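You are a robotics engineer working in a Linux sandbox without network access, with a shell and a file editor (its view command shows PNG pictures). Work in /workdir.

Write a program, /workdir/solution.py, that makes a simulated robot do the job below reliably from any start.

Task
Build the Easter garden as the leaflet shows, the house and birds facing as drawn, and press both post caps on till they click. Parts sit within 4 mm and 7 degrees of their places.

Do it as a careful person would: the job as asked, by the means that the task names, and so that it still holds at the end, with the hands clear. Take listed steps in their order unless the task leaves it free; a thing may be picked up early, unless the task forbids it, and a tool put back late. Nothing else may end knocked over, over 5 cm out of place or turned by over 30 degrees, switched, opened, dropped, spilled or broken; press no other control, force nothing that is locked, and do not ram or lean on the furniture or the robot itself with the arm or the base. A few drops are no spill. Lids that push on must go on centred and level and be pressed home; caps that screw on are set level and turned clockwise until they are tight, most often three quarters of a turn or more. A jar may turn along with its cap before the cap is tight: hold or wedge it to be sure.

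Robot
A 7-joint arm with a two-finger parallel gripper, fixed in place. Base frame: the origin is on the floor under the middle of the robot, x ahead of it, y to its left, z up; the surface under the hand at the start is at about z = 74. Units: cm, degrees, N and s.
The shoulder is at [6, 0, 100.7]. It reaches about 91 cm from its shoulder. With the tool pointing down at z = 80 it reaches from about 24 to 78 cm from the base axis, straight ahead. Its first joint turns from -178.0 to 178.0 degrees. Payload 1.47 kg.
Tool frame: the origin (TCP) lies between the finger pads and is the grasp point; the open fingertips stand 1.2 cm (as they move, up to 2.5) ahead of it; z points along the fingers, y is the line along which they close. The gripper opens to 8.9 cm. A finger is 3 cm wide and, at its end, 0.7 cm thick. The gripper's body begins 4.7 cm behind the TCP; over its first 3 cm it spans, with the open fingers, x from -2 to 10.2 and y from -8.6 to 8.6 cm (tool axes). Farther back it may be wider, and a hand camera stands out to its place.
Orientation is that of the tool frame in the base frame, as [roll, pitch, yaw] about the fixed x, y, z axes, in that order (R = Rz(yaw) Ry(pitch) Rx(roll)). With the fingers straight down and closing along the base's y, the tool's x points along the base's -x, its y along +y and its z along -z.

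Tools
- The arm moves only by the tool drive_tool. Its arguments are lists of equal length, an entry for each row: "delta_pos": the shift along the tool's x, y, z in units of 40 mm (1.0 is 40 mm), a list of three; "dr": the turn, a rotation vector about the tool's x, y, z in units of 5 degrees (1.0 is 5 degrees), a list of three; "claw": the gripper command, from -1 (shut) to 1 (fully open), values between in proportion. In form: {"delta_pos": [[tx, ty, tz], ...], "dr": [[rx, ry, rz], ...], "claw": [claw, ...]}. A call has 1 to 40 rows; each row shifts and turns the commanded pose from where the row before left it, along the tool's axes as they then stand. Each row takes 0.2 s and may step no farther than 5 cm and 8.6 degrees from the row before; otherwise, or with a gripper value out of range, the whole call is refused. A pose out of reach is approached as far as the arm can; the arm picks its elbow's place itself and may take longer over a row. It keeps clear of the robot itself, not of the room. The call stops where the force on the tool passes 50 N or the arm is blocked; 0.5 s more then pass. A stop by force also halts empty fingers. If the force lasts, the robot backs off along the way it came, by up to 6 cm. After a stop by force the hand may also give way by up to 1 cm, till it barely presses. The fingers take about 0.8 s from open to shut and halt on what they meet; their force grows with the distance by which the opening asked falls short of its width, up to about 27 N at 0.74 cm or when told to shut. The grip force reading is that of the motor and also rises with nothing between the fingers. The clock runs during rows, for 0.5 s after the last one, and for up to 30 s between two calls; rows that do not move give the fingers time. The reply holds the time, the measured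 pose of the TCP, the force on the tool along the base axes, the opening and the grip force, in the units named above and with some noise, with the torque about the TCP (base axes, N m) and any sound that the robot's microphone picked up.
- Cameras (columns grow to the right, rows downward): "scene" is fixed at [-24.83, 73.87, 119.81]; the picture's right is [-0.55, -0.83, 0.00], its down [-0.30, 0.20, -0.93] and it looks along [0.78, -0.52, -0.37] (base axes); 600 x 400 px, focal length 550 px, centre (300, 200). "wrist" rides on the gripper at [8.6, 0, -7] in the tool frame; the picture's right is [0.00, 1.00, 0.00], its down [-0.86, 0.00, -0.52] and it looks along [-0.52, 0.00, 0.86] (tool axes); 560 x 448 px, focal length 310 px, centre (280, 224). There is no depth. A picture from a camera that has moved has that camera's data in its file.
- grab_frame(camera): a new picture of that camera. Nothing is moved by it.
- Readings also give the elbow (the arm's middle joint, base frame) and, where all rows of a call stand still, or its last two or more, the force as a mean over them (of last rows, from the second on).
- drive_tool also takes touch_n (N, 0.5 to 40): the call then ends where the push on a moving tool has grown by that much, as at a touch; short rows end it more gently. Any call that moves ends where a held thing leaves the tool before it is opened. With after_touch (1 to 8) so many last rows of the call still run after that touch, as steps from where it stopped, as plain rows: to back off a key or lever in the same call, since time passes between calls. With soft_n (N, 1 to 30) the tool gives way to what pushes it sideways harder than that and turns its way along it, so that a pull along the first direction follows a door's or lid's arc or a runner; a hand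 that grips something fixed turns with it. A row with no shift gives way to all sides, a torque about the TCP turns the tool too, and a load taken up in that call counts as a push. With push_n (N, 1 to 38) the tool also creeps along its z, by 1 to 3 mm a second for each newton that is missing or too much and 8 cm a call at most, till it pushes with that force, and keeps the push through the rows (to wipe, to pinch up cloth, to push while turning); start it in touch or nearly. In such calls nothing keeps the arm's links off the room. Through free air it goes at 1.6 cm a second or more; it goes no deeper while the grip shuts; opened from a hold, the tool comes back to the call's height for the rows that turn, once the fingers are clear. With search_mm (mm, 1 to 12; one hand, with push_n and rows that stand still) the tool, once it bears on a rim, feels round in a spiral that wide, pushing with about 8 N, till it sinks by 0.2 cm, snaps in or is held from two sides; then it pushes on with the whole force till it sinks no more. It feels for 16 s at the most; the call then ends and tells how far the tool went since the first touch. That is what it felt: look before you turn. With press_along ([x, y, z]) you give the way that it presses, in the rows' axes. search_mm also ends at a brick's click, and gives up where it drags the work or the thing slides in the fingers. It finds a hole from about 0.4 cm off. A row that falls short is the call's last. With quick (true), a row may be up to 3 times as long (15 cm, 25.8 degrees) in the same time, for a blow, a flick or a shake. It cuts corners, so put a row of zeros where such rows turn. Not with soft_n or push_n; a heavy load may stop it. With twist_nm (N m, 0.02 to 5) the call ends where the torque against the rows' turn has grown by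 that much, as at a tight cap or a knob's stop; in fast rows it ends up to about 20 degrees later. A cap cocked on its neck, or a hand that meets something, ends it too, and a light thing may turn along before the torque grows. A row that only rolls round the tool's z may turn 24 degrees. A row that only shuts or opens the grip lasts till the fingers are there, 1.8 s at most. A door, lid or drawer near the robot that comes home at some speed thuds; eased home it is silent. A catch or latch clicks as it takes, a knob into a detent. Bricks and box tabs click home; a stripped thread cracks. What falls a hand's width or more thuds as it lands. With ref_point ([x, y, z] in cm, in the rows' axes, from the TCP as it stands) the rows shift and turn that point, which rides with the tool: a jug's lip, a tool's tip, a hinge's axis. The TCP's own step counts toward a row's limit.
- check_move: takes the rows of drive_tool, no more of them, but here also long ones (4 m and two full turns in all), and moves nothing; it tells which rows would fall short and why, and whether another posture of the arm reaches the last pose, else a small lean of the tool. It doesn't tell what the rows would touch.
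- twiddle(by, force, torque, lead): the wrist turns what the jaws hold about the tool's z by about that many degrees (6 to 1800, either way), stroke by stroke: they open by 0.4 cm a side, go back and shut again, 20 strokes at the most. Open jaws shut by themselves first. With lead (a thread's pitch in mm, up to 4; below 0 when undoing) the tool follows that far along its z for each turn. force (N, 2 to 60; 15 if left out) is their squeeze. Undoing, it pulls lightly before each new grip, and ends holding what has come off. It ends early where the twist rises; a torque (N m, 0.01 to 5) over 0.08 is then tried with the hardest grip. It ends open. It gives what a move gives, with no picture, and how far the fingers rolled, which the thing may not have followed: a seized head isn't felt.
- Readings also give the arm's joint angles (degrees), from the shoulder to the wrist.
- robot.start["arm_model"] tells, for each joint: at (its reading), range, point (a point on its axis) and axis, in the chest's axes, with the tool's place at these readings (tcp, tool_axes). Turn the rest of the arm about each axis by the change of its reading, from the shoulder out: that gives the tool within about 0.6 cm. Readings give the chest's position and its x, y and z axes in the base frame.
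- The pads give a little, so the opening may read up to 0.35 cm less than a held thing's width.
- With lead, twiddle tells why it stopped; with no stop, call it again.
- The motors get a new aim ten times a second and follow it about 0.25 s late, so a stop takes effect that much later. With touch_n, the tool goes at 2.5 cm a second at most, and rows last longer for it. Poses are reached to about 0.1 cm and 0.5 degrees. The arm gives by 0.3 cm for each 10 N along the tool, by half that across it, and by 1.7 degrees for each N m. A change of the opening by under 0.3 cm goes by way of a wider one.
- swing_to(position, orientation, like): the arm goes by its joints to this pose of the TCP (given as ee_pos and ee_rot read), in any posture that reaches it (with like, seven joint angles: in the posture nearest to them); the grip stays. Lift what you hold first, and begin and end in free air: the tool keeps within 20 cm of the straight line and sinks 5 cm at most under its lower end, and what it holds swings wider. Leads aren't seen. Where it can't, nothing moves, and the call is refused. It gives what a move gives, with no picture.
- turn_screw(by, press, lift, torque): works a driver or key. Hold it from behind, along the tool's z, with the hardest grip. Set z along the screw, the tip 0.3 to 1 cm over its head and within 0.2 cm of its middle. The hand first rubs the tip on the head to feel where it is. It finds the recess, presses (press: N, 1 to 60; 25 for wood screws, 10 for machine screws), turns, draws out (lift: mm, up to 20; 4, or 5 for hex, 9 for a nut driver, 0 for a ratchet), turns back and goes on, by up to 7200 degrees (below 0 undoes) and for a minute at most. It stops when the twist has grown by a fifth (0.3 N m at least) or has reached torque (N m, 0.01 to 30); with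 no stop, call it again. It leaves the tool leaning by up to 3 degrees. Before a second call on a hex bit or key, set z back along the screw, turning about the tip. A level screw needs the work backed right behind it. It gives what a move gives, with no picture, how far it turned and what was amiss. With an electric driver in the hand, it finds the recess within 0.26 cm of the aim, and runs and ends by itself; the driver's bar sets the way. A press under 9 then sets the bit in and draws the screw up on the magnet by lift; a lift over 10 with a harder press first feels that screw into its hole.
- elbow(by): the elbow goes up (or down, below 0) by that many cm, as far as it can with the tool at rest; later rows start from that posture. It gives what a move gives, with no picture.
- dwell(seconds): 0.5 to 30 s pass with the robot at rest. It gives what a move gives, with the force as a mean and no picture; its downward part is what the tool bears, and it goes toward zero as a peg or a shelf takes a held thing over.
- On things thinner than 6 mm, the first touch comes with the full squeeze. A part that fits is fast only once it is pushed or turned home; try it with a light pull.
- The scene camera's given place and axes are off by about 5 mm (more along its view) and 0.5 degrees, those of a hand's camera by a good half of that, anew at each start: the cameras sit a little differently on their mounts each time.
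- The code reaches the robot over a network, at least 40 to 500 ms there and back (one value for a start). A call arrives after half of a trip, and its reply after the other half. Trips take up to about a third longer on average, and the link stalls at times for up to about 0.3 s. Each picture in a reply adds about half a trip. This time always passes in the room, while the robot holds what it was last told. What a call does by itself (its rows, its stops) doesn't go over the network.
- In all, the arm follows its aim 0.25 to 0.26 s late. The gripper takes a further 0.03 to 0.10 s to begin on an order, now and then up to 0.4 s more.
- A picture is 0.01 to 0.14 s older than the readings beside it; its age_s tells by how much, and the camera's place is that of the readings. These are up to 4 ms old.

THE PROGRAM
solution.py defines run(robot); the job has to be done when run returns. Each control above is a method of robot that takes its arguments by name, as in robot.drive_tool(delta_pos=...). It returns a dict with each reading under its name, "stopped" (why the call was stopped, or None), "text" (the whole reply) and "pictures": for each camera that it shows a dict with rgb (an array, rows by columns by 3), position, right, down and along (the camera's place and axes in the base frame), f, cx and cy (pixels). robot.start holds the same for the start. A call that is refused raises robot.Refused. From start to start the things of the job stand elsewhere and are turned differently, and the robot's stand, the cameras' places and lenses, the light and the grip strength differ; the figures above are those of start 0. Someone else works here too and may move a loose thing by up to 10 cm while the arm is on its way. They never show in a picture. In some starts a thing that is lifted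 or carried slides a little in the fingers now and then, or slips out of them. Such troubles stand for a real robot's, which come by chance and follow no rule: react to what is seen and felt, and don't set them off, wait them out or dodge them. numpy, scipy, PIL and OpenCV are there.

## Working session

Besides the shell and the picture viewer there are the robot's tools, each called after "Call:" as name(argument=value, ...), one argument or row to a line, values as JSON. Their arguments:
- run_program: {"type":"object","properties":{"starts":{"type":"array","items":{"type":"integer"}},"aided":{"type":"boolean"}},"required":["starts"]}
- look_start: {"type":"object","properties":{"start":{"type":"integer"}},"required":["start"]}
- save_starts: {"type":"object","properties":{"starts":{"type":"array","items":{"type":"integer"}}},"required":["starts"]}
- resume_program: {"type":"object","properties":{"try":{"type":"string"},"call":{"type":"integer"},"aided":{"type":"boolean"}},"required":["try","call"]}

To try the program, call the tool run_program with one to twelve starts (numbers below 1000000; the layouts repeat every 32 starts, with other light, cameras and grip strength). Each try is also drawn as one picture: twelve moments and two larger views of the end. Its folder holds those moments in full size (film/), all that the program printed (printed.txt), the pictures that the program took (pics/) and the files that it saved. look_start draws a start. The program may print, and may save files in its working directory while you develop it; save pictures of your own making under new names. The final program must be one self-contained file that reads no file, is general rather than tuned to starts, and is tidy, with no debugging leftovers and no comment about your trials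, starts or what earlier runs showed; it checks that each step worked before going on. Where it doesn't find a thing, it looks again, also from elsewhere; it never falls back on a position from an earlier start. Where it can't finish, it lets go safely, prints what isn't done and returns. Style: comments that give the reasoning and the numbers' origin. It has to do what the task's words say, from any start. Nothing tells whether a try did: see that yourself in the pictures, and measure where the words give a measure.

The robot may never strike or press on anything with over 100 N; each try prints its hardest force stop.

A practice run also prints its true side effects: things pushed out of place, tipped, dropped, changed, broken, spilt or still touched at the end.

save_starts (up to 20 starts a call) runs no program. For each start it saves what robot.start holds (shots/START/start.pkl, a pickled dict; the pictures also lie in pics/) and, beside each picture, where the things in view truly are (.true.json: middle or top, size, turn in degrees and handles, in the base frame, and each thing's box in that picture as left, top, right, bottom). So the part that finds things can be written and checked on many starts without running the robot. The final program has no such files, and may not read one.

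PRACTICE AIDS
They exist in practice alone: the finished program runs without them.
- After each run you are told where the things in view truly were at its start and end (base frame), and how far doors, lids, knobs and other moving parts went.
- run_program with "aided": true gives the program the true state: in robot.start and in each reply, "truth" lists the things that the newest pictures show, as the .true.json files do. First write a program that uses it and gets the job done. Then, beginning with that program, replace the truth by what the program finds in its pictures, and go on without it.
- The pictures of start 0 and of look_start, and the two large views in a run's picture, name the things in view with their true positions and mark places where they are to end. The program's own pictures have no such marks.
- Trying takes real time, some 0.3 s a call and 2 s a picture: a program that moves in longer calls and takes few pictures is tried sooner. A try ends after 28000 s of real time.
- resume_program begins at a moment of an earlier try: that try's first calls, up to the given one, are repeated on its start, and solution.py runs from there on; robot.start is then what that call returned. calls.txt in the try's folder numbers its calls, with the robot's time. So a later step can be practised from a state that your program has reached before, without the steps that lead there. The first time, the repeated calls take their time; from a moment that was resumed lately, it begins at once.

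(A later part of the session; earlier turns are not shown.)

Call:
run_program(
  starts=[18,23],
)

```text
start 18: the program ran to its end; ended at 1786 s after 1042 calls; force stops 0; side effects: none; picture: runs/026_start18/film.png
truly, at the start (base frame, cm): fence picket middle [34.3, 60.5, 78.6], turned -45.0 degrees; fence picket middle [37.8, 56.9, 78.6], turned -45.0 degrees; fence picket middle [41.4, 53.4, 78.6], turned -45.0 degrees; fence picket middle [29.3, 55.5, 78.6], turned -45.0 degrees; fence picket middle [32.9, 52.0, 78.6], turned -45.0 degrees; fence picket middle [36.4, 48.4, 78.6], turned -45.0 degrees; fence post middle [25.8, 48.4, 78.0], turned -45.0 degrees; fence post middle [30.4, 43.8, 78.0], turned -45.0 degrees; fence rail middle [41.0, 24.0, 75.8], turned -45.0 degrees; hen house middle [75.7, 1.7, 77.4], turned -48.0 degrees; hen house roof middle [60.1, -4.1, 76.0], turned 46.0 degrees; wooden tulip middle [72.3, 6.3, 75.3], turned -162.0 degrees; wooden tulip middle [80.8, 22.7, 75.1], turned -7.0 degrees; wooden tulip middle [70.9, 0.2, 75.1], turned -124.0 degrees; wooden hen middle [76.9, 14.7, 77.7], turned -25.0 degrees; peg chick middle [54.6, 5.3, 77.3], turned 149.0 degrees
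truly, at the end (base frame, cm): fence picket middle [61.7, 32.8, 79.3], turned 135.0 degrees; fence picket middle [59.3, 35.2, 79.3], turned 135.0 degrees; fence picket middle [56.8, 37.6, 79.3], turned 135.0 degrees; fence picket middle [54.4, 40.0, 79.3], turned 135.0 degrees; fence picket middle [52.0, 42.4, 79.3], turned 135.0 degrees; fence picket middle [49.6, 44.8, 79.3], turned -45.0 degrees; fence post middle [64.1, 30.3, 78.7], turned -44.0 degrees; fence post middle [47.1, 47.2, 78.7], turned -45.0 degrees; fence rail middle [55.6, 38.8, 80.6], turned -45.0 degrees; hen house middle [45.3, 41.4, 78.9], turned -45.0 degrees; hen house roof middle [45.3, 41.5, 82.6], turned 135.0 degrees; wooden tulip middle [55.9, 32.3, 79.0], turned -39.0 degrees; wooden tulip middle [58.3, 29.9, 79.0], turned -141.0 degrees; wooden tulip middle [60.6, 27.6, 79.0], turned -143.0 degrees; wooden hen middle [51.3, 35.4, 78.6], turned -45.0 degrees; peg chick middle [50.7, 29.0, 78.2], turned -45.0 degrees
The purple tulip: the arm stopped: the held thing left the tool; the commanded pose is now the measured one.
Setting it down: it slipped out of the fingers.
The chick: it isn't where it was.
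The chick: the arm stopped: the held thing left the tool; the commanded pose is now the measured one.
Setting it down: it slipped out of the fingers.
The chick: it didn't go in.
The chick: it isn't where it was.
The egg: the fingers didn't get it.
The garden is built, and both caps have clicked.

start 23: the program ran to its end; ended at 1324 s after 758 calls; force stops 0; side effects: none; picture: runs/026_start23/film.png
truly, at the start (base frame, cm): fence picket middle [57.0, 13.5, 78.6], turned -90.0 degrees; fence picket middle [57.0, 8.5, 78.6], turned -90.0 degrees; fence picket middle [57.0, 3.5, 78.6], turned -90.0 degrees; fence picket middle [50.0, 13.5, 78.6], turned -90.0 degrees; fence picket middle [50.0, 8.5, 78.6], turned -90.0 degrees; fence picket middle [50.0, 3.5, 78.6], turned -90.0 degrees; fence post middle [42.5, 11.0, 78.0], turned -90.0 degrees; fence post middle [42.5, 4.5, 78.0], turned -90.0 degrees; fence rail middle [36.0, -17.0, 75.8], turned -90.0 degrees; hen house middle [47.0, -40.9, 77.3], turned -90.0 degrees; hen house roof middle [35.4, -56.7, 75.9], turned -173.0 degrees; wooden tulip middle [42.7, -57.6, 75.1], turned -175.0 degrees; wooden tulip middle [34.6, -35.5, 75.3], turned 8.0 degrees; wooden tulip middle [47.6, -46.5, 76.0], turned -76.0 degrees; wooden hen middle [33.9, -45.2, 77.7], turned -49.0 degrees; peg chick middle [27.8, -21.9, 76.7], turned -53.0 degrees
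truly, at the end (base frame, cm): fence picket middle [56.6, -25.5, 79.3], turned 90.0 degrees; fence picket middle [56.6, -22.1, 79.3], turned 90.0 degrees; fence picket middle [56.6, -18.7, 79.3], turned 91.0 degrees; fence picket middle [56.6, -15.3, 79.3], turned 90.0 degrees; fence picket middle [56.6, -11.9, 79.3], turned 90.0 degrees; fence picket middle [56.6, -8.5, 79.3], turned 90.0 degrees; fence post middle [56.6, -29.0, 78.7], turned -90.0 degrees; fence rail middle [56.6, -17.1, 80.6], turned -90.0 degrees; hen house middle [51.2, -7.8, 78.9], turned -90.0 degrees; hen house roof middle [51.2, -7.9, 82.6], turned 90.0 degrees; wooden tulip middle [52.2, -21.8, 79.0], turned -172.0 degrees; wooden tulip middle [52.2, -25.2, 79.0], turned -179.0 degrees; wooden tulip middle [52.4, -28.5, 79.0], turned -143.0 degrees; wooden hen middle [51.2, -16.4, 78.6], turned -90.0 degrees; peg chick middle [46.2, -20.4, 78.2], turned -88.0 degrees; peg chick middle [46.0, -12.2, 78.2], turned -89.0 degrees
The garden is built, and both caps have clicked.
```

```bash
cd /workdir; python3 -W ignore dev/sumlog.py 26s18 | grep -vE "^[0-9]+/[0-9]+s [0-9]+ [a-z ]+#0 \[plate c[0-9.]+ w[0-9.]+ l[0-9/]+\]rr\.{1,3}$" | cut -c1-600 | head -60
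```

```text
## 26s18

300/388s 11 house#0 [plate c0.0 w4.80 l0/1]rr.^
343/435s 12 roof#0 [plate c0.3 w4.80 l0/0]rr.^
375/475s 13 red tulip#0 [mat c13.2 w0.60 l2/2]r
401/530s 13 red tulip#1 [plate c3.9 w2.15 l62/21]rr..
432/572s 14 pink tulip#0 [plate c11.4 w2.15 l34/44] R(0.15,0.00,-0.09;2,s-0)r..
464/631s 15 purple tulip#0 [plate c4.2 w2.15 l38/40] <481:left the tool> !!work_on the arm stopped: the held thing left the tool; the commanded  recover holding
481/650s 15 purple tulip#1 search purple tulip [plate c3.8 w2.15 l26/51] R(0.05,0.27,0.00;0,s-1)r.
599/793s 18 chick#0 [plate c1.9 w2.90 l20/20] !!last_look it isn't where it was
609/804s 18 chick#1 [R mat c0.0 w2.95 l1/1]
637/849s 18 chick#2 [none] [mat c17.9 w2.90 l20/35]r
662/887s 18 chick#3 [holders c16.0 w2.90 l66/34] <679:left the tool> !!work_on the arm stopped: the held thing left the tool; the commanded  recover holding
679/918s 18 chick#4 search chick [holders c22.0 w2.90 l58/43]rr.^.^.^.^r.. hs:True^. hs:True^. hs:True^r... hs:True^. hs:True^. hs:True^ !!insert it didn't go in recover holding R(-0.25,0.01,0.23;-2,s-4) replan now
800/1157s 18 chick#5 [holders c18.8 w2.90 l66/34]rr. hs:True^
835/1211s 18 chick#6 [plate c1.7 w2.90 l20/20] !!last_look it isn't where it was
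843/1218s 18 chick#7 [plate c1.7 w2.90 l20/20] R(0.04,-0.00,0.05;-0,s5)r..
885/1265s 19 egg#0 [mat c21.8 w2.60 l30/40] R(-0.24,-0.06,0.35;4,s1) replan now
912/1338s 19 egg#1 [holders c12.8 w2.60 l62/38] R(-0.06,0.03,0.20;1,s-2) R(0.03,0.04,-0.02;0,s10).^.^.^r.^.^.^r.^.^..
993/1513s 19 egg#2 [plate c1.4 w2.60 l20/20] !!pick the fingers didn't get it
1000/1522s 19 egg#3 [plate c1.5 w2.60 l20/20] R(-0.09,0.03,0.19;0,s-22) replan nowrr. inspect all
end 1585s
```

View /workdir/runs/026_start18/film.png

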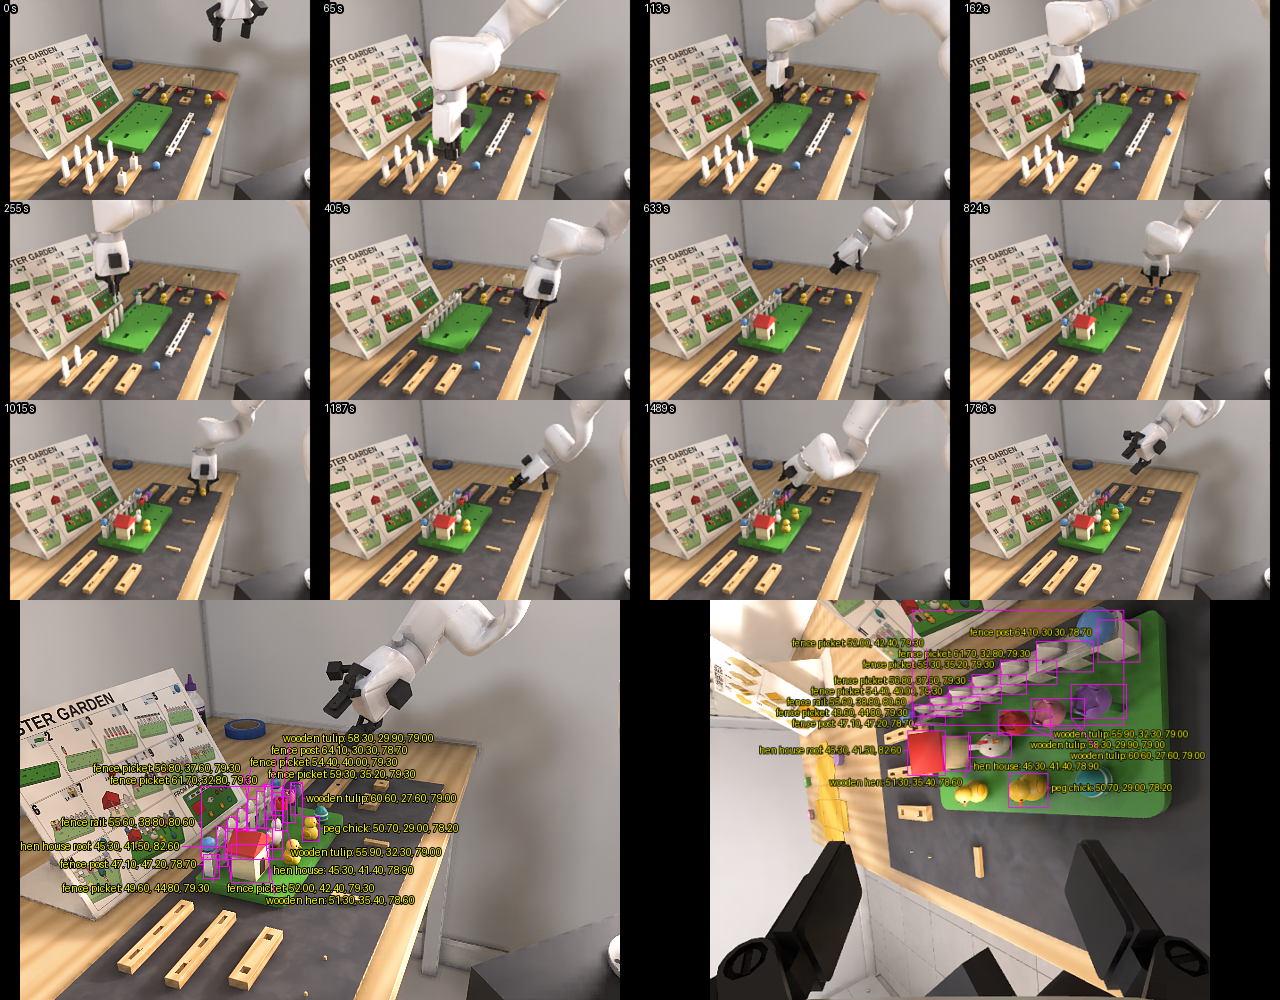

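```bash
cd /workdir; cat src/i_fit.py
```

```text
# ---------------------------------------------------------------------------------------------
# Picking up, setting in and pressing home
# ---------------------------------------------------------------------------------------------

# How far a held part's heading may be off, and how far off it still goes in (degrees). The rail's
# ends and a peg's corners have 0.1 cm to spare; flat pads square the other parts well enough.
HEADING = {RAIL: (0.3, 0.5), HEN: (2, 5), CHICK: (3, 5), EGG: (5, 5)}


class Fitter(Scout):
    """Carries out single moves, checking each stage by touch and by eye."""

    LIGHT = 3.5  # N; enough for a hole's chamfer to lead the foot in, too little to tip the part in the fingers
    FIRM = 10.0  # N; once the hole holds the foot
    HOME = 0.2  # cm that a part may stand proud, half of what the task allows

    def pick(self, part, move, views):
        arm, relief = self.arm, self.world.relief()
        self.open_to(move.opening, relief)
        self.travel(approach_to(part.T @ move.tool), relief)
        self.last_look(part, views)
        tool = part.T @ move.tool
        arm.line(along_tool(tool, -3.0), step=1.0, touch_n=4)
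        if not arm.stopped:
            arm.line(tool, step=0.5, touch_n=4)
        if np.linalg.norm(arm.T[:3, 3] - tool[:3, 3]) < 0.35:
            arm.set_gap(0)
            # The pads give by up to 0.35 cm; in a rough pinch the part may turn a narrower side to them.
            if (0.25 if move.rough else move.width - 0.45) < arm.gap < move.width + 0.25:
                # The fingers have centred the part; along the pads it is where they found it.
                self.held = self.gripped = pose(apply(inv(arm.T), tool[:3, 3]) * [1, 0, 1]) @ inv(move.tool)
                self.part, self.lay, self.grip = part, part.T, arm.gap
                part.T, part.carrier, part.fetched = None, None, move.seat.carrier is self.world.mat
                arm.rise(1.5, step=0.4)
                return self.check_grip()
            arm.set_gap(max(move.opening, arm.gap + 0.5))
        part.carrier = None
        part.shunned.append(tool)
        self.withdraw()
        raise Setback("the fingers didn't get it")

    def last_look(self, part, views):
        """Someone may have moved the part while the arm was on its way."""
        world, model, view = self.world, part.model, self.arm.look()
        if part.carrier:
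            self.track(part.carrier, [view])
        others = world.screens(part)
        guesses = [part.T]
        if part.carrier and model is not RAIL:  # the holders' wide holes let a part lean
            guesses += [part.T @ pose(R=turn(axis, a)) for axis in (X_AXIS, Y_AXIS) for a in (3, -3)]
        fits = [fit(model, T, [view], near(T, model.middle, (0.2, 0.2, 0.02), (1, 1, 3)), others=others) for T in guesses]
        T, support = max(fits, key=lambda f: f[1] + 0.1 * (f is fits[0]))
        shift, turned = differ(model, T, part.T)
        if support < 0.5 or shift > (0.4 if part.carrier else 0.2) or turned > 8:
            part.carrier = None
            raise Setback("it isn't where it was")
        part.T = fit(model, part.T, views + [view], near(part.T, model.middle, 0.1, 1), (1.5,), others)[0] if views else T

    def check_grip(self):
        if self.arm.gap < 0.5 * self.grip:
            self.part.lost_at = np.r_[self.arm.T[:2, 3], self.world.kit[2, 3] + 1]
            self.part.fetched, self.part = False, None
            raise Setback("it slipped out of the fingers")

    def withdraw(self):
        self.arm.line(along_tool(self.arm.aim, -3.0), step=0.75)
        self.arm.rise(3)

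    def regard(self, carrier, felt=False):
        """One picture tells how the part sits in the fingers, and where the carrier below it is."""
        self.check_grip()
        view = self.arm.look()
        self.held = in_fingers(self.part.model, self.held, self.gripped, view, self.world.screens(), felt, self.rng)
        return carrier is self.world.mat or self.track(carrier, [view])

    def place(self, move):
        """Takes the held part to one of the move's seats and lets go of it there. Gives that seat."""
        arm, world = self.arm, self.world
        if move.rough:  # how it hangs isn't known, so it gets 2 cm more room and is set down by touch alone
            relief = world.relief()
            self.travel(shifted(raised(relief, move.seat.T @ move.tool, self.load()), 2 * UP), relief, 2)
            self.set_down(move.seat)
            self.let_go(move.opening, move.seat.carrier)
            return move.seat
        for _ in range(4):
            relief = world.relief()
            self.travel(raised(relief, move.seat.T @ inv(self.held), self.load()), relief)
            if not self.regard(move.seat.carrier):
                if move.seat.carrier is not world.plate:
                    raise Setback("the holder doesn't show")
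                self.refind_plate()
                continue
            if np.abs(apply(move.tool @ self.held, self.part.model.corners) - self.part.model.corners).max() > 0.3:
                move = self.replan(move, relief)
            above = raised(relief, move.seat.T @ inv(self.held), self.load())
            if turn_size(above[:3, :3], arm.aim[:3, :3]) < 25 and np.linalg.norm(above[:2, 3] - arm.aim[:2, 3]) < 4:
                arm.line(above)
                if (self.insert if move.seat.depth else self.set_down)(move.seat):
                    self.let_go(move.opening, move.seat.carrier)
                    return move.seat
        raise Setback("it doesn't come to rest over its place")

    def replan(self, move, relief):
        """With the part as it really sits in the fingers, another of the seats may suit the hand better."""
        now = (self.arm.T @ self.held)[:3, :3]
        nearby = [Seat(s.carrier, s.on_carrier, s.depth, s.cost + turn_size(s.T[:3, :3], now) / 30) for s in move.seats]
        move = plan_move(Grasps([inv(self.held)], [move.width], [move.opening], [0.0]), None, nearby, relief, self.router)
        if move is None:
            raise Setback("it sits too badly in the fingers")
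        return move

    def over(self, seat, height, off=(0, 0, 0)):
        """The tool's pose with the part so high over its seat, and off by (x, y, degrees) in the seat's frame."""
        return shifted(seat.T @ pose((*off[:2], 0), turn(UP, off[2])) @ inv(self.held), height * UP)

    def proud(self, seat):
        return (self.arm.T @ self.held)[2, 3] - seat.T[2, 3]

    def set_down(self, seat):
        self.arm.line(self.over(seat, 0.7), step=0.5, touch_n=4)
        if not self.arm.stopped:
            self.arm.line(self.over(seat, -0.8), step=0.1, touch_n=2)
        self.check_grip()
        return True

    def insert(self, seat):
        """From straight above, gets the part into its seat, with a new look and a wider search each time round.

        Gives False if the part has turned so far in the fingers that the hand's room must be checked anew.
        """
        arm = self.arm
        for breadth in (1, 1.5, 2.5):
            arm.line(self.over(seat, seat.depth + 1.2), step=0.5, touch_n=4)  # so high, foot and hole show apart
            if arm.stopped:
                arm.rise(1.0)
            self.regard(seat.carrier, felt=breadth > 1)
            if turn_size(self.over(seat, 0)[:3, :3], arm.aim[:3, :3]) > 12:
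                return False
            if self.feel_in(seat, breadth):
                return True
        arm.rise(1.5)
        raise Setback("it didn't go in")

    def feel_in(self, seat, breadth):
        """Dabs the foot at the hole, each time where the misses so far leave the best odds. Tells whether it went in.

        A hole takes the foot only from 0.1 cm off, and the joints' friction lets the arm stray by
        as much. Sliding the foot over the rim instead would tip the part or drag the loose plate.
        """
        arm, rng, model = self.arm, self.rng, self.part.model
        doubt, slack = HEADING.get(model, (0, 360))
        sight = unit(seat.T[:3, 3] - apply(self.over(seat, 0), CAMERA_PLACE))
        # Guesses at the picture's error. It tells distance worst, and an error of that kind shows in the touches' height.
        errors = rng.standard_t(3, (4000, 3)) * (0.06, 0.06, 0.05) + 0.1 * rng.standard_t(3, (4000, 1)) * (sight @ seat.T[:3, :3])
        guesses, lifts = breadth * np.c_[errors[:, :2], doubt * rng.standard_t(3, len(errors))], breadth * errors[:, 2]
        guesses[0], odds = 0, np.ones(len(guesses))

        def takes(feet, window, degrees=slack):
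            return np.exp(-0.5 * (((feet[:, None] - guesses) / (window, window, degrees)) ** 2).sum(-1))

        chances, rim, jams = takes(guesses[:400], 0.08), seat.depth - 0.06, 0
        for _ in range(8):
            arm.line(self.over(seat, seat.depth + 0.3, guesses[(chances @ odds).argmax()]), step=0.3, touch_n=self.LIGHT)
            height = self.sink(seat, self.LIGHT)
            if height < self.HOME + 0.1:
                return True
            if model is not RAIL and abs(height - seat.depth) > 0.22 and (height > seat.depth or not self.held_sideways()):
                self.held = inv(arm.T) @ shifted(arm.T @ self.held, (seat.depth - height) * UP)  # on the rim, so it has slid
                return False
            rim = max(rim, height)
            caught = height < rim - 0.06  # on the hole's chamfer, where a harder push centres it and turns it true
            if caught and self.sink(seat, 2 * self.LIGHT) < min(seat.depth - 0.5, 0.7):
                return True
            foot = inv(seat.T) @ arm.T @ self.held
            foot = np.r_[foot[:2, 3], np.degrees(np.arctan2(foot[1, 0], foot[0, 0]))][None]
            expected = seat.depth + lifts - 0.12 * takes(foot, 0.1, 360)[0]  # the chamfers are 0.12 cm deep
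            odds *= (1 - 0.85 * takes(foot, 0.06)[0]) / (1 + ((height - expected) / 0.05) ** 2)
            if self.proud(seat) < seat.depth - 0.15:
                arm.rise(seat.depth + 0.2 - self.proud(seat), step=0.4)
                jams += 1
            if jams == 3:  # it must be askew in the fingers
                break
        return False

    def sink(self, seat, force):
        """Lowers the part as long as it gains ground. Gives how proud it then stands.

        The arm stops 0.25 s late and takes 30 N a cm, so at 0.2 cm a second it overshoots by 1.5 N.
        A touch also takes the strain out of the arm, so that the next push starts better centred.
        """
        arm, before = self.arm, min(seat.depth, self.proud(seat))
        arm.rise(before - 0.6 - self.proud(seat), step=0.04, touch_n=force)
        while self.HOME < self.proud(seat) < before - 0.03:
            before = self.proud(seat)
            if arm.stopped and before > 0.6:
                arm.rise(-0.5, step=0.04, touch_n=force)
            else:
                arm.rise(-before - 0.5, step=0.1, touch_n=self.FIRM if before < 0.6 else force)
        self.check_grip()
        return self.proud(seat)

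    def held_sideways(self):
        """Whether a hole holds the foot: along the fingers' closing line the part can't give way in them."""
        arm, start = self.arm, self.arm.aim
        arm.line(start @ pose((0, 0.35, 0)), step=0.04, touch_n=2.5)
        held = bool(arm.stopped)
        arm.line(start)
        return held

    def let_go(self, opening, carrier):
        arm, part = self.arm, self.part
        arm.line(arm.T)  # takes the load off, so that nothing springs when the fingers open
        part.T, part.carrier = arm.T @ self.held, None if carrier is self.world.mat else carrier
        self.part = None
        arm.set_gap(opening)
        self.withdraw()

    def standing(self, part, seat, views):
        """How high the views show the part over its seat; None if it doesn't stand there."""
        model, others = part.model, self.world.screens(part)
        self.track(seat.carrier, views)
        guesses = [shifted(seat.T, height * UP) for height in np.arange(0, seat.depth, 0.45)]
        fits = [fit(model, T, views, near(T, (0, 0, 0), (0.04, 0.04, 0.2), 2), others=others) for T in guesses]
        T, support = max(fits, key=lambda f: f[1] - 0.1 * abs(f[0][2, 3] - seat.T[2, 3]))
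        height = T[2, 3] - seat.T[2, 3]
        shift, turned = differ(model, T, shifted(seat.T, height * UP))
        if support < 0.55 or shift > 0.3 or turned > 5.5:
            return None
        part.T = T
        return height

    def faces_right(self, part, seat):
        """A peg fits its hole in several ways; of these the seat's must suit a close look best."""
        views = self.views_of(apply(seat.T, part.model.corners), (20, 25), 3, 45, [part])
        evidences, others = [Evidence(view, self.world, [part]) for view in views], self.world.screens(part)
        best = max((Sighting(part.model, seat.T @ pose(R=turn(UP, a)), evidences, others) for a in (0, 90, 180, 270)), key=lambda s: s.merit)
        return turn_size(best.T[:3, :3], seat.T[:3, :3]) < 45

    def press(self, part, force):
        """Presses on the top of a part with the shut fingers."""
        arm, relief = self.arm, self.world.relief()
        points = apply(part.T, part.model.points)
        top = points[points[:, 2] > points[:, 2].max() - 0.1]
        top = np.r_[top[:, :2].mean(0), top[:, 2].max()]
        down = [self.world.plate.T[:3, :3] @ turn(UP, a) @ turn(X_AXIS, 180) for a in range(0, 360, 15)]
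        tools = np.array([pose(top + (fingertip(0) + 0.3) * UP, R) for R in down])
        q, good = self.router.postures(relief, tools)
        free = room(relief, tools, 0.0)
        cost = np.where(good & (free >= 0), cramp(free) + strain_of(q) + np.abs(q - arm.q).max(1) / 180, np.inf)
        if not np.isfinite(cost.min()):
            raise Setback("there is no room to press it")
        tool = tools[cost.argmin()]
        self.open_to(0.0, relief)
        self.travel(tool, relief)
        arm.rise(-1.5 - force * Arm.GIVE[2], step=0.15, touch_n=force)
        arm.line(shifted(tool, 5 * UP))
```

```bash
cd /workdir; cat src/j_job.py
```

```text
# ---------------------------------------------------------------------------------------------
# The job
# ---------------------------------------------------------------------------------------------

class Step:
    """One part's place on the plate: its foot's pose there, and how deep it goes in."""

    def __init__(self, model, on_plate, depth):
        self.model, self.on_plate, self.depth = model, on_plate, depth
        self.part, self.seat = None, None  # the part that goes there, and how it stands once it does
        self.moves, self.clicks = 0, 0  # the moves spent on it, and the clicks heard before the first

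    def seats(self, plate):
        return [Seat(plate, self.on_plate @ S, self.depth) for S in self.model.symmetries]


def leaflet_steps():
    """The steps in the leaflet's order."""
    def at(xy, z, facing=0):
        return pose((*xy, z), turn(UP, facing))

    pegged, socketed = PLATE_TOP - PEG, PLATE_TOP - SOCKET
    shoulder = pegged + 4.7  # of the posts; the pickets' tips stand 3 cm higher, the posts' pins 1.8 cm
    rows = ([(POST, at((x, FENCE_Y), pegged), PEG) for x in POST_XS]
            + [(PICKET, at((x, FENCE_Y), socketed), SOCKET) for x in PICKET_XS]
            + [(RAIL, at((0, FENCE_Y), shoulder), 3.0)]
            + [(CAP, at((x, FENCE_Y), shoulder + 0.8), 1.0) for x in POST_XS]
            + [(HOUSE, at(HOUSE_HOLE, pegged), PEG), (ROOF, at(HOUSE_HOLE, pegged + 5.69), PEG)]
            + [(TULIPS[paint], at(hole, socketed), SOCKET) for paint, hole in TULIP_HOLES.items()]
            + [(HEN, at(HEN_HOLE, pegged), PEG)]  # looks to the right
            + [(CHICK, at(hole, pegged, -90), PEG) for hole in CHICK_HOLES]  # look to the front
            + [(EGG, at(EGG_HOLE, pegged), PEG)])
    return [Step(*row) for row in rows]


# The holders in which a part can be stood up for a new grasp: their holes, the depth, and the ways that it fits.
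STANDS = {POST: (RACKED_POSTS, PEG, 4), PICKET: (RACKED_PICKETS, SOCKET, 2), HOUSE: ([HOUSE_STAND], PEG, 2),
          **{model: (PEG_STANDS, PEG, 4) for model in (HEN, CHICK, EGG)},
          **{model: (TULIP_STANDS, SOCKET, 12) for model in TULIPS.values()}}
STEADY = (ROOF, CAP, RAIL, HOUSE)  # these also stand on the bare mat


class Builder(Fitter):
    """Decides which move comes next, and starts over where one goes wrong."""

    DETOUR = 4.0  # what a second grasp costs, on the scale of a move's costs
    RISKY = 9.0  # a grasp that costs more is both cramped and at the pads' rim
    MOVES = 20  # for one step; most take one or two, a part that has fallen four or five

    def __init__(self, robot):
        super().__init__(robot)
        self.steps = leaflet_steps()
        self.troubles = (Setback, robot.Refused, ValueError)  # the last where a fit has too little to go on

    def free_spots(self, relief, start):
        """The two roomiest places on the mat: away from its edges, at an easy reach and not far from `start`."""
        kit = self.world.kit
        grid = apply(kit, box(np.arange(-32.0, 33), np.arange(-1.0, 20), (0,)))
        reach = np.linalg.norm((grid - self.router.kinematics.shoulder)[:, :2], axis=1)
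        cost = -sum((relief.at(grid, margin) < kit[2, 3] + 0.05) * 1.0 for margin in (1.5, 2.5, 3.5, 4.5, 6.0))
        cost += 0.1 * (relief.at(grid, 10.0) - kit[2, 3]) + ((reach - 48) / 16) ** 2 + np.linalg.norm(grid - start, axis=1) / 40
        first = grid[cost.argmin()]
        return [first, grid[np.where(np.linalg.norm(grid - first, axis=1) > 10, cost, np.inf).argmin()]]

    def rests(self, model, R, relief, start, lift=0.0):
        """Seats on the mat (or by `lift` over it) for a part in the attitude R, in every heading."""
        seats, kit = [], self.world.kit
        places, headings = self.free_spots(relief, start), range(0, 360, 30)
        if model is RAIL:  # it only has room along the mat, before or behind its rests
            askew = np.degrees(np.arctan2(R[:, 0] @ kit[:3, 1], R[:, 0] @ kit[:3, 0]))
            places, headings = apply(kit, [(0, -4.5, 0), (0, 4.5, 0)]), (-askew, 180 - askew)
        for rank, place in enumerate(places):
            for heading in headings:
                turned = turn(UP, heading) @ R
                T = pose(place - turned @ model.middle * [1, 1, 0] + (lift - (model.points @ turned[2]).min()) * UP, turned)
                if headroom(relief, T[None], model.skin, 0.7)[0] > -0.05:
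                    seats.append(Seat(self.world.mat, inv(self.world.mat.T) @ T, 0, 0.5 * rank))
        return seats

    def stands(self, model, relief):
        holes, depth, ways = STANDS.get(model, ((), 0, 0))
        seats = [Seat(self.world.holders, pose((*hole, HOLDER_TOP - depth), turn(UP, 360 * k / ways)), depth)
                 for hole in holes for k in range(ways)]
        body = model.skin[model.skin[:, 2] > depth + 0.1]
        return [seat for seat in seats if min(headroom(relief, seat.T[None], points, 0.4)[0] for points in (body, [depth * UP])) > -0.05]

    def grasps_on(self, part, relief, rough=False):
        grasps = Grasps.anyhow(part.model, part.T, relief, self.router, self.rng) if rough else Grasps.on(part.model, part.T)
        for tool in part.shunned:
            grasps.cost += 4 * (turn_size((part.T @ grasps.tools)[:, :3, :3], tool[:3, :3]) < 20)
        return grasps

    def leading_on(self, model, stops, seats, relief):
        """Those of some like stops from which a move leads to the seats, with that move's cost added."""
        grasps, known, found = Grasps.on(model, stops[0].T) if stops else None, {}, []
        for stop in stops:
            # On the mat only the heading matters, and for a round part in a stand only the place.
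            key = tuple((stop.T[:3, :3] if stop.depth == 0 else stop.T[:3, 3] if model.round else stop.T).round(2).flat)
            if key not in known:
                known[key] = plan_move(grasps, stop.T, seats[::2 if model.round else 1], relief, self.router)
            if known[key]:
                found.append(Seat(stop.carrier, stop.on_carrier, stop.depth, stop.cost + self.DETOUR + known[key].cost))
        return found

    def plan(self, part, seats):
        """The next move toward the seats, or None."""
        model, relief = part.model, self.world.relief(part)
        grasps = self.grasps_on(part, relief)
        move = plan_move(grasps, part.T, seats, relief, self.router)
        if move and move.cost < 2 * self.DETOUR:
            return move
        if not (move or plan_move(grasps, None, [Seat(part, np.eye(4))], relief, self.router)):
            return None  # it can't even be picked up
        lying = model.settled(part.T[:3, :3])
        attitudes = [lying] * int(lying[2, 2] < 0.99) + [np.eye(3)] * (model in STEADY)
        rests = [self.rests(model, R, relief, part.T[:3, 3]) for R in attitudes]
        stands = self.leading_on(model, self.stands(model, relief), seats, relief)
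        # By way of a stand or a free spot; failing that, turned on a free spot so that it can go into a stand.
        for onward in (seats, stands):
            stops = stands + [stop for group in rests for stop in self.leading_on(model, group, onward, relief)]
            moves = [move, plan_move(grasps, part.T, stops, relief, self.router)]
            if any(moves):
                return self.or_roughly(part, min(filter(None, moves), key=lambda m: m.cost))
        return None

    def or_roughly(self, part, move):
        """The move, or a rough pinch that fetches the part into the open where that is much safer (or the only way)."""
        if move and (move.risk <= self.RISKY or part.fetched):
            return move
        relief = self.world.relief(part)
        stops = self.ways_down(part, relief) if part.fetched else self.rests(part.model, part.T[:3, :3], relief, part.T[:3, 3], 0.5)
        rough = plan_move(self.grasps_on(part, relief, rough=True), part.T, stops, relief, self.router)
        return rough if rough and not (move and move.risk < rough.risk + self.DETOUR) else move

    def ways_down(self, part, relief):
        """Seats on the mat that leave a part as upright as can be: it is laid down, or let go on an edge to tip over."""
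        model, R = part.model, part.T[:3, :3]
        righting = np.cross(R[:, 2], UP) + 1e-3 * R[:, 1]
        turns = [(righting, a) for a in (0, 45, 65, 85, 105) if a < angle(R[:, 2], UP) + 15]
        stops, laid = [], []
        for axis, a in turns + [(way * R[:, 2], a) for way in (1, -1) for a in (60, 90)] * (not model.round):
            tipped, settled = turn(axis, a) @ R, model.settled(turn(axis, max(a - 12, 0)) @ R)  # 12 degrees to spare
            tilt = min(angle(settled[2], S[:3, 2]) for S in model.symmetries)
            known = any(angle(settled[2], other[2]) < 20 for other in laid)
            if tilt < 5 and model not in STEADY:
                continue
            laid.append(settled)
            as_before = angle(settled[2], laid[0][2]) < 20
            for attitude, lift, cost in [(settled, 0, 0)] * (not known) + [(tipped, 0.4, 3)] * (not as_before):
                for stop in self.rests(model, attitude, relief, part.T[:3, 3], lift):
                    stop.cost += cost + tilt / 10 + as_before * (4 + 12 * part.fetched)
                    stops.append(stop)
        return stops

    def plan_aside(self, part):
        """Any move into the open, with a proper hold or else roughly."""
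        relief = self.world.relief(part)
        stops = self.stands(part.model, relief) + self.ways_down(part, relief)
        return self.or_roughly(part, plan_move(self.grasps_on(part, relief), part.T, stops, relief, self.router))

    def clear_away(self, part):
        """Takes a part to a free spot. Tells whether the hand could get at it."""
        views = [] if part.carrier else self.locate(part)
        move = self.plan_aside(part)
        if move:
            self.pick(part, move, views)
            self.place(move)
        return bool(move)

    def parts_near(self, points, distance, but, built_in=()):
        """The loose parts, and those of the given models on the plate, that come so near to the points; nearest first."""
        tree = cKDTree(points[:, :2])
        gaps = {p: tree.query(apply(p.T, p.model.skin)[:, :2])[0].min() for p in self.world.parts
                if p is not but and p.T is not None and (p.carrier is None or p.carrier is self.world.plate and p.model in built_in)}
        return sorted((p for p in gaps if gaps[p] < distance), key=lambda p: (p.carrier is not None, gaps[p]))

    def make_room(self, part):
        """Clears away what keeps the hand from a part, even if that was already built in."""
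        fenced = any(p.model is RAIL and p.carrier is self.world.plate for p in self.world.parts)
        for other in self.parts_near(apply(part.T, part.model.skin), 8, part, [HEN, CHICK, EGG, *TULIPS.values()] + [PICKET] * (not fenced)):
            if self.clear_away(other) and self.clear_away(part):
                return
        part.put_off += 1
        raise Setback("the hand can't get at it")

    def advance(self, part, seats):
        """Makes one move for the sake of a step. Gives the seat if the part is now in it."""
        if any(self.clear_away(other) for other in self.parts_near(apply(seats[0].T, part.model.skin), 0.5, part)):
            return None
        views = [] if part.carrier is self.world.holders else self.locate(part)
        nearest = min(seats, key=lambda seat: turn_size(seat.T[:3, :3], part.T[:3, :3]))
        shift, turned = differ(part.model, part.T, nearest.T)
        if shift < 0.3 and turned < 6:  # it only looked wrong, or has dropped in
            part.carrier = self.world.plate
            return nearest
        move = self.plan(part, seats)
        if not move and any(self.clear_away(other) for other in self.parts_near(apply(seats[0].T, part.model.skin), 5, part)):
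            return None
        move = move or self.plan_aside(part)
        if not move:
            return self.make_room(part)
        self.pick(part, move, views)
        seat = self.place(move)
        return seat if seat.carrier is self.world.plate else None

    def confirm(self, part, seat):
        """Sees that a part stands in its seat and faces as drawn, and presses it home if it isn't."""
        if part.model.ways == 1 and not self.faces_right(part, seat):
            part.carrier = None
            raise Setback("it faces the wrong way")
        for force in (10, 20, None):
            height = self.standing(part, seat, [self.arm.look()])
            if height is None or height > self.HOME:
                height = self.standing(part, seat, self.views_of(apply(seat.T, part.model.corners), (20, 25), 2, 45, [part]))
            if height is not None and height < self.HOME + 0.1 * (force is None):
                return
            if height is None or force is None:
                part.carrier = None
                raise Setback("it doesn't stand in its place")
            self.press(part, force)

    def click_on(self, cap, clicks):
        """Presses a cap until the microphone has heard more than so many clicks."""
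        for force in (25, 33, 40):
            if self.arm.clicks == clicks:
                self.press(cap, force)
        if self.arm.clicks == clicks:
            raise Setback("it didn't click")

    def recover(self):
        """Gets the hand empty and into free air."""
        if self.part is None:
            return
        try:
            self.check_grip()
            model, relief = self.part.model, self.world.relief()
            stops = self.rests(model, model.settled(self.lay[:3, :3]), relief, self.arm.T[:3, 3])
            grasp = Grasps([inv(self.held)], [self.arm.gap], [self.arm.gap + 1.2], [0.0])
            move = plan_move(grasp, None, stops, relief, self.router)
            if move:
                self.place(move)
        except self.troubles as trouble:
            print(f"Setting it down: {trouble}.")
        if self.part:  # as it is, straight down on a free spot, or else where the hand is
            relief = self.world.relief()
            on_spot = pose(self.free_spots(relief, self.arm.T[:3, 3])[0], self.arm.aim[:3, :3])
            with contextlib.suppress(*self.troubles):
                self.travel(raised(relief, on_spot, self.load()), relief)
            self.arm.rise(self.world.kit[2, 3] - self.arm.aim[2, 3], step=0.4, touch_n=3)
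            self.let_go(self.arm.gap + 1.2, self.world.mat)

    def attempt(self, title, action, *arguments):
        """Tells whether an action went through. If it didn't, says why and empties the hand."""
        try:
            action(*arguments)
            return True
        except self.troubles as trouble:
            print(f"{title}: {trouble}.")
        self.recover()
        return False

    def is_done(self, step):
        return step.seat is not None and step.part.carrier is self.world.plate

    def work_on(self, step):
        """Spends one move on a step. A part that can't be had yields to its like, whose going may make room."""
        world = self.world
        if step.part is None:
            step.clicks = self.arm.clicks
        taken = [other.part for other in self.steps if other is not step]
        step.part = min((p for p in world.parts if p.model is step.model and p not in taken),
                        key=lambda p: (p.put_off, p is not step.part, p.T is None))
        step.seat, step.moves = None, step.moves + 1
        seat = self.advance(step.part, step.seats(world.plate))
        if seat:
            self.confirm(step.part, seat)
            if step.model is CAP:
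                self.click_on(step.part, step.clicks)
            step.seat = seat

    def inspect(self):
        """Looks the garden over once more, since a later move may have knocked an earlier part."""
        plate = self.world.plate
        views = self.views_of(apply(plate.T, PLATE.corners), (27, 32), 4, 35, self.world.things())
        for step in self.steps:
            height = self.standing(step.part, step.seat, views)
            if height is None or height > self.HOME + 0.1:
                print(f"The {step.part.name} needs a second look.")
                step.seat = None

    def build(self):
        """Tells whether the garden was finished."""
        if not any(self.attempt("Looking around", self.get_bearings) for _ in range(3)):
            return False
        for inspected in (False, True):
            while (step := next((s for s in self.steps if not self.is_done(s)), None)):
                if step.moves == self.MOVES:
                    return False
                self.attempt("The " + NAMES[step.model], self.work_on, step)
            if not (inspected or any(self.attempt("The last look", self.inspect) for _ in range(3))):
                return False
        return True


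def run(robot):
    builder = Builder(robot)
    finished = builder.build()
    builder.arm.rise(8)
    if finished:
        print("The garden is built, and both caps have clicked.")
    else:
        left = [NAMES[step.model] for step in builder.steps if not builder.is_done(step)]
        print(f"Not done: {', '.join(left) or 'the last look'}.")
```

```bash
cd /workdir; awk '/==== 18 chick/,/end/' runs/026_start18/log.txt | cut -c1-220 | head -220
```

```text
[ 599   793] work_on ==== 18 chick move 0
[ 605   800]   identify -> chick [22.85 -3.65  2.8 ] tilt 0 yaw 104 sup 0.92 paint 2.4 area 27.8 merit 142.3
[ 605   801]   plan -> to plate [ 3.31 10.45  0.9 ] tilt 0 yaw -90 cost 1.9 risk 1.3 w 2.90 open 3.8 lean 20/20 cam [-0.2  0.9 -0.3] [-0.  -0.9 -0.3] tcp [ 0.64 -0.01  4.05]
[ 609   804]       SETBACK in last_look it isn't where it was
[ 609   804]     SETBACK in pick it isn't where it was
[ 609   804]   SETBACK in work_on it isn't where it was
[ 609   804] work_on ==== 18 chick move 1
[ 616   811]   identify -> chick [30.18 -0.08  1.44] tilt 103 yaw -81 sup 0.87 paint 2.5 area 39.4 merit 202.4
[ 622   817]   identify -> chick [30.18 -0.09  1.4 ] tilt 102 yaw -80 sup 0.84 paint 2.4 area 32.3 merit 160.5
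[ 622   827]   plan -> ROUGH to mat [16.27  1.69  2.62] tilt 102 yaw -20 cost 0.0 risk 0.0 w 2.95 open 3.7 lean 1/1 cam [1.  0.3 0. ] [0.3 1.  0. ] tcp [0.84 0.96 2.04]
[ 625   834]     last_look -> [ 0. -0. -0.]
[ 629   838]   pick -> gap 2.71 of 2.9454922676086426 off [ 0.01 -0.   -0.03]
[ 633   845]   . 2 F [0.0, 0.6, 0.9] gap 2.71  | row 15: TOUCH | 
[ 637   849] work_on ==== 18 chick move 2
[ 644   856]   identify -> chick [16.   -0.99  1.4 ] tilt 102 yaw -19 sup 0.84 paint 2.1 area 32.4 merit 148.8
[ 644   862]   plan -> NONE
[ 644   864]   plan_aside -> to mat [14.91  1.42  2.1 ] tilt 103 yaw 23 cost 17.9 risk 4.1 w 2.90 open 3.7 lean 20/35 cam [ 0.2  1.  -0. ] [-0.5  0.9  0. ] tcp [0.8  1.85 1.75]
[ 647   870]     last_look -> [ 0.01 -0.   -0.  ]
[ 651   874]   pick -> gap 2.77 of 2.9 off [ 0.02  0.   -0.06]
[ 655   879]   regard -> True foot moved [-0.07 -0.01  0.03] turn(tool) [-2.4  1.2  1. ] spin 2.5
[ 658   883]   . 2 F [0.3, 0.2, -0.3] gap 2.77  | row 9: TOUCH | 
[ 662   887] work_on ==== 18 chick move 3
[ 669   894]   identify -> chick [15.52 -1.05  1.33] tilt 100 yaw 20 sup 0.81 paint 2.3 area 32.6 merit 152.8
[ 669   901]   plan -> to holders [32.   5.5  0.2] tilt 0 yaw -90 cost 16.0 risk 3.7 w 2.90 open 4.4 lean 66/34 cam [-0.2  0.4  0.9] [ 0.8 -0.2 -0.6] tcp [0.42 1.75 3.33]
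[ 673   908]     last_look -> [0.01 0.01 0.01]
[ 677   913]   pick -> gap 2.68 of 2.9 off [ 0.01 -0.   -0.01]
[ 679   918]   . F [0.5, -2.3, -0.8] gap 0.0  | the held thing left the tool | stopped: the held thing left the tool; the commanded pose is now the measured one
[ 679   918]   SETBACK in work_on the arm stopped: the held thing left the tool; the commanded pose is now the measured one
[ 679   918] recover holding
[ 679   918] work_on ==== 18 chick move 4
[ 679   918]   search chick
[ 687   924]     identify -> chick [19.18 -2.2   1.41] tilt 100 yaw -1 sup 0.87 paint 2.1 area 35.6 merit 169.1
[ 693   930]   identify -> chick [19.15 -2.25  1.35] tilt 101 yaw -1 sup 0.78 paint 2.2 area 32.5 merit 147.6
[ 693   937]   plan -> to holders [32.   5.5  0.2] tilt 0 yaw -0 cost 22.0 risk 5.8 w 2.90 open 3.7 lean 58/43 cam [-0.  -0.5  0.8] [ 0.2 -0.7 -0.7] tcp [ 0.48 -1.88  3.06]
[ 696   944]     last_look -> [-0.01 -0.    0.  ]
[ 700   949]   pick -> gap 2.7 of 2.9 off [-0.11  0.   -0.18]
[ 706   956]     track -> holders True [-0.02  0.06] 0.12
[ 706   956]   regard -> True foot moved [0.06 0.03 0.  ] turn(tool) [-0.2  1.7  0.9] spin -0.5
[ 709   959]     regard -> True foot moved [ 0.01 -0.   -0.02] turn(tool) [-0.4  0.5 -0.6] spin 0.7
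[ 711   965]       . 3.5 F [0.8, 0.4, 0.2] gap 2.7 foot [ 0.05 -0.05  0.9 ] 0.1 | row 15: TOUCH | 
[ 712   968]       . 3.5 F [0.1, -0.4, -0.1] gap 2.7 foot [ 0.05 -0.05  0.89] 0.1 | row 6: TOUCH | 
[ 712   968]     sink -> aim [0. 0.] -0.0 hover [ 0.06 -0.02  1.35] end [ 0.05 -0.05  0.89] 0.1 F [ 0.1 -0.4 -0.1]
[ 800  1157] work_on ==== 18 chick move 5
[ 807  1165]   identify -> chick [15.98 -1.62  1.36] tilt 100 yaw 90 sup 0.85 paint 2.0 area 33.0 merit 148.3
[ 807  1172]   plan -> to holders [32.   5.5  0.2] tilt 0 yaw -90 cost 18.8 risk 6.2 w 2.90 open 4.3 lean 66/34 cam [ 0.4 -0.   0.9] [-0.8 -0.2 -0.6] tcp [ 0.44 -1.74  3.34]
[ 811  1178]     last_look -> [-0.   -0.01 -0.  ]
[ 815  1180]   pick -> gap 2.67 of 2.9 off [ 0.   -0.   -0.08]
[ 821  1188]   regard -> True foot moved [ 0.09 -0.03  0.04] turn(tool) [ 0.2  1.4 -0.4] spin 0.3
[ 824  1191]     regard -> True foot moved [-0.05  0.    0.03] turn(tool) [ 0.1 -0.8  0.2] spin -0.2
[ 827  1199]       . 3.5 F [-1.3, 0.6, 0.5] gap 2.67 foot [-0.05  0.05  0.52] -0.1 | row 4: TOUCH | 
[ 828  1201]       . 10.0 F [-1.3, -0.7, 2.1] gap 2.67 foot [-0.    0.05  0.52] -0.1 | row 7: TOUCH | 
[ 828  1201]     sink -> aim [-0.  0.] 0.0 hover [-0.02  0.04  1.38] end [-0.    0.05  0.52] -0.1 F [-1.3 -0.7  2.1]
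[ 835  1211] work_on ==== 18 chick move 6
[ 835  1213]   plan -> to plate [ 3.42 10.49  0.88] tilt 0 yaw -90 cost 1.7 risk 1.3 w 2.90 open 3.8 lean 20/20 cam [ 0.8 -0.6 -0.3] [ 0.8 -0.6 -0.3] tcp [0.38 0.51 4.05]
[ 843  1217]       track -> holders True [ 0.08 -0.01] -0.03
[ 843  1217]       SETBACK in last_look it isn't where it was
[ 843  1217]     SETBACK in pick it isn't where it was
[ 843  1217]   SETBACK in work_on it isn't where it was
[ 843  1218] work_on ==== 18 chick move 7
[ 851  1225]   identify -> chick [31.99  5.33  3.01] tilt 0 yaw -87 sup 0.88 paint 2.6 area 27.2 merit 142.2
[ 851  1226]   plan -> to plate [ 3.36 10.44  0.87] tilt 0 yaw -90 cost 1.7 risk 1.3 w 2.90 open 3.8 lean 20/20 cam [ 0.8 -0.5 -0.3] [ 0.7 -0.6 -0.3] tcp [0.39 0.51 4.05]
[ 855  1230]     last_look -> [-0.01 -0.01 -0.02]
[ 859  1234]   pick -> gap 2.72 of 2.9 off [-0.03  0.   -0.03]
[ 864  1239]     track -> plate True [0.02 0.07] 0.34
[ 864  1239]   regard -> True foot moved [ 0.04 -0.    0.05] turn(tool) [-2.1 -0.4 -4.4] spin 4.9
[ 867  1244]     regard -> True foot moved [-0.01  0.01 -0.  ] turn(tool) [-0.2 -0.5  0.7] spin -0.6
[ 869  1247]       . 3.5 F [-0.3, -0.8, -0.4] gap 2.72 foot [-0.05  0.    1.08] 0.1 | row 9: TOUCH | 
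[ 869  1247]     sink -> aim [-0. -0.] 0.0 hover [-0.07 -0.    1.37] end [-0.05  0.    1.08] 0.1 F [-0.3 -0.8 -0.4]
```

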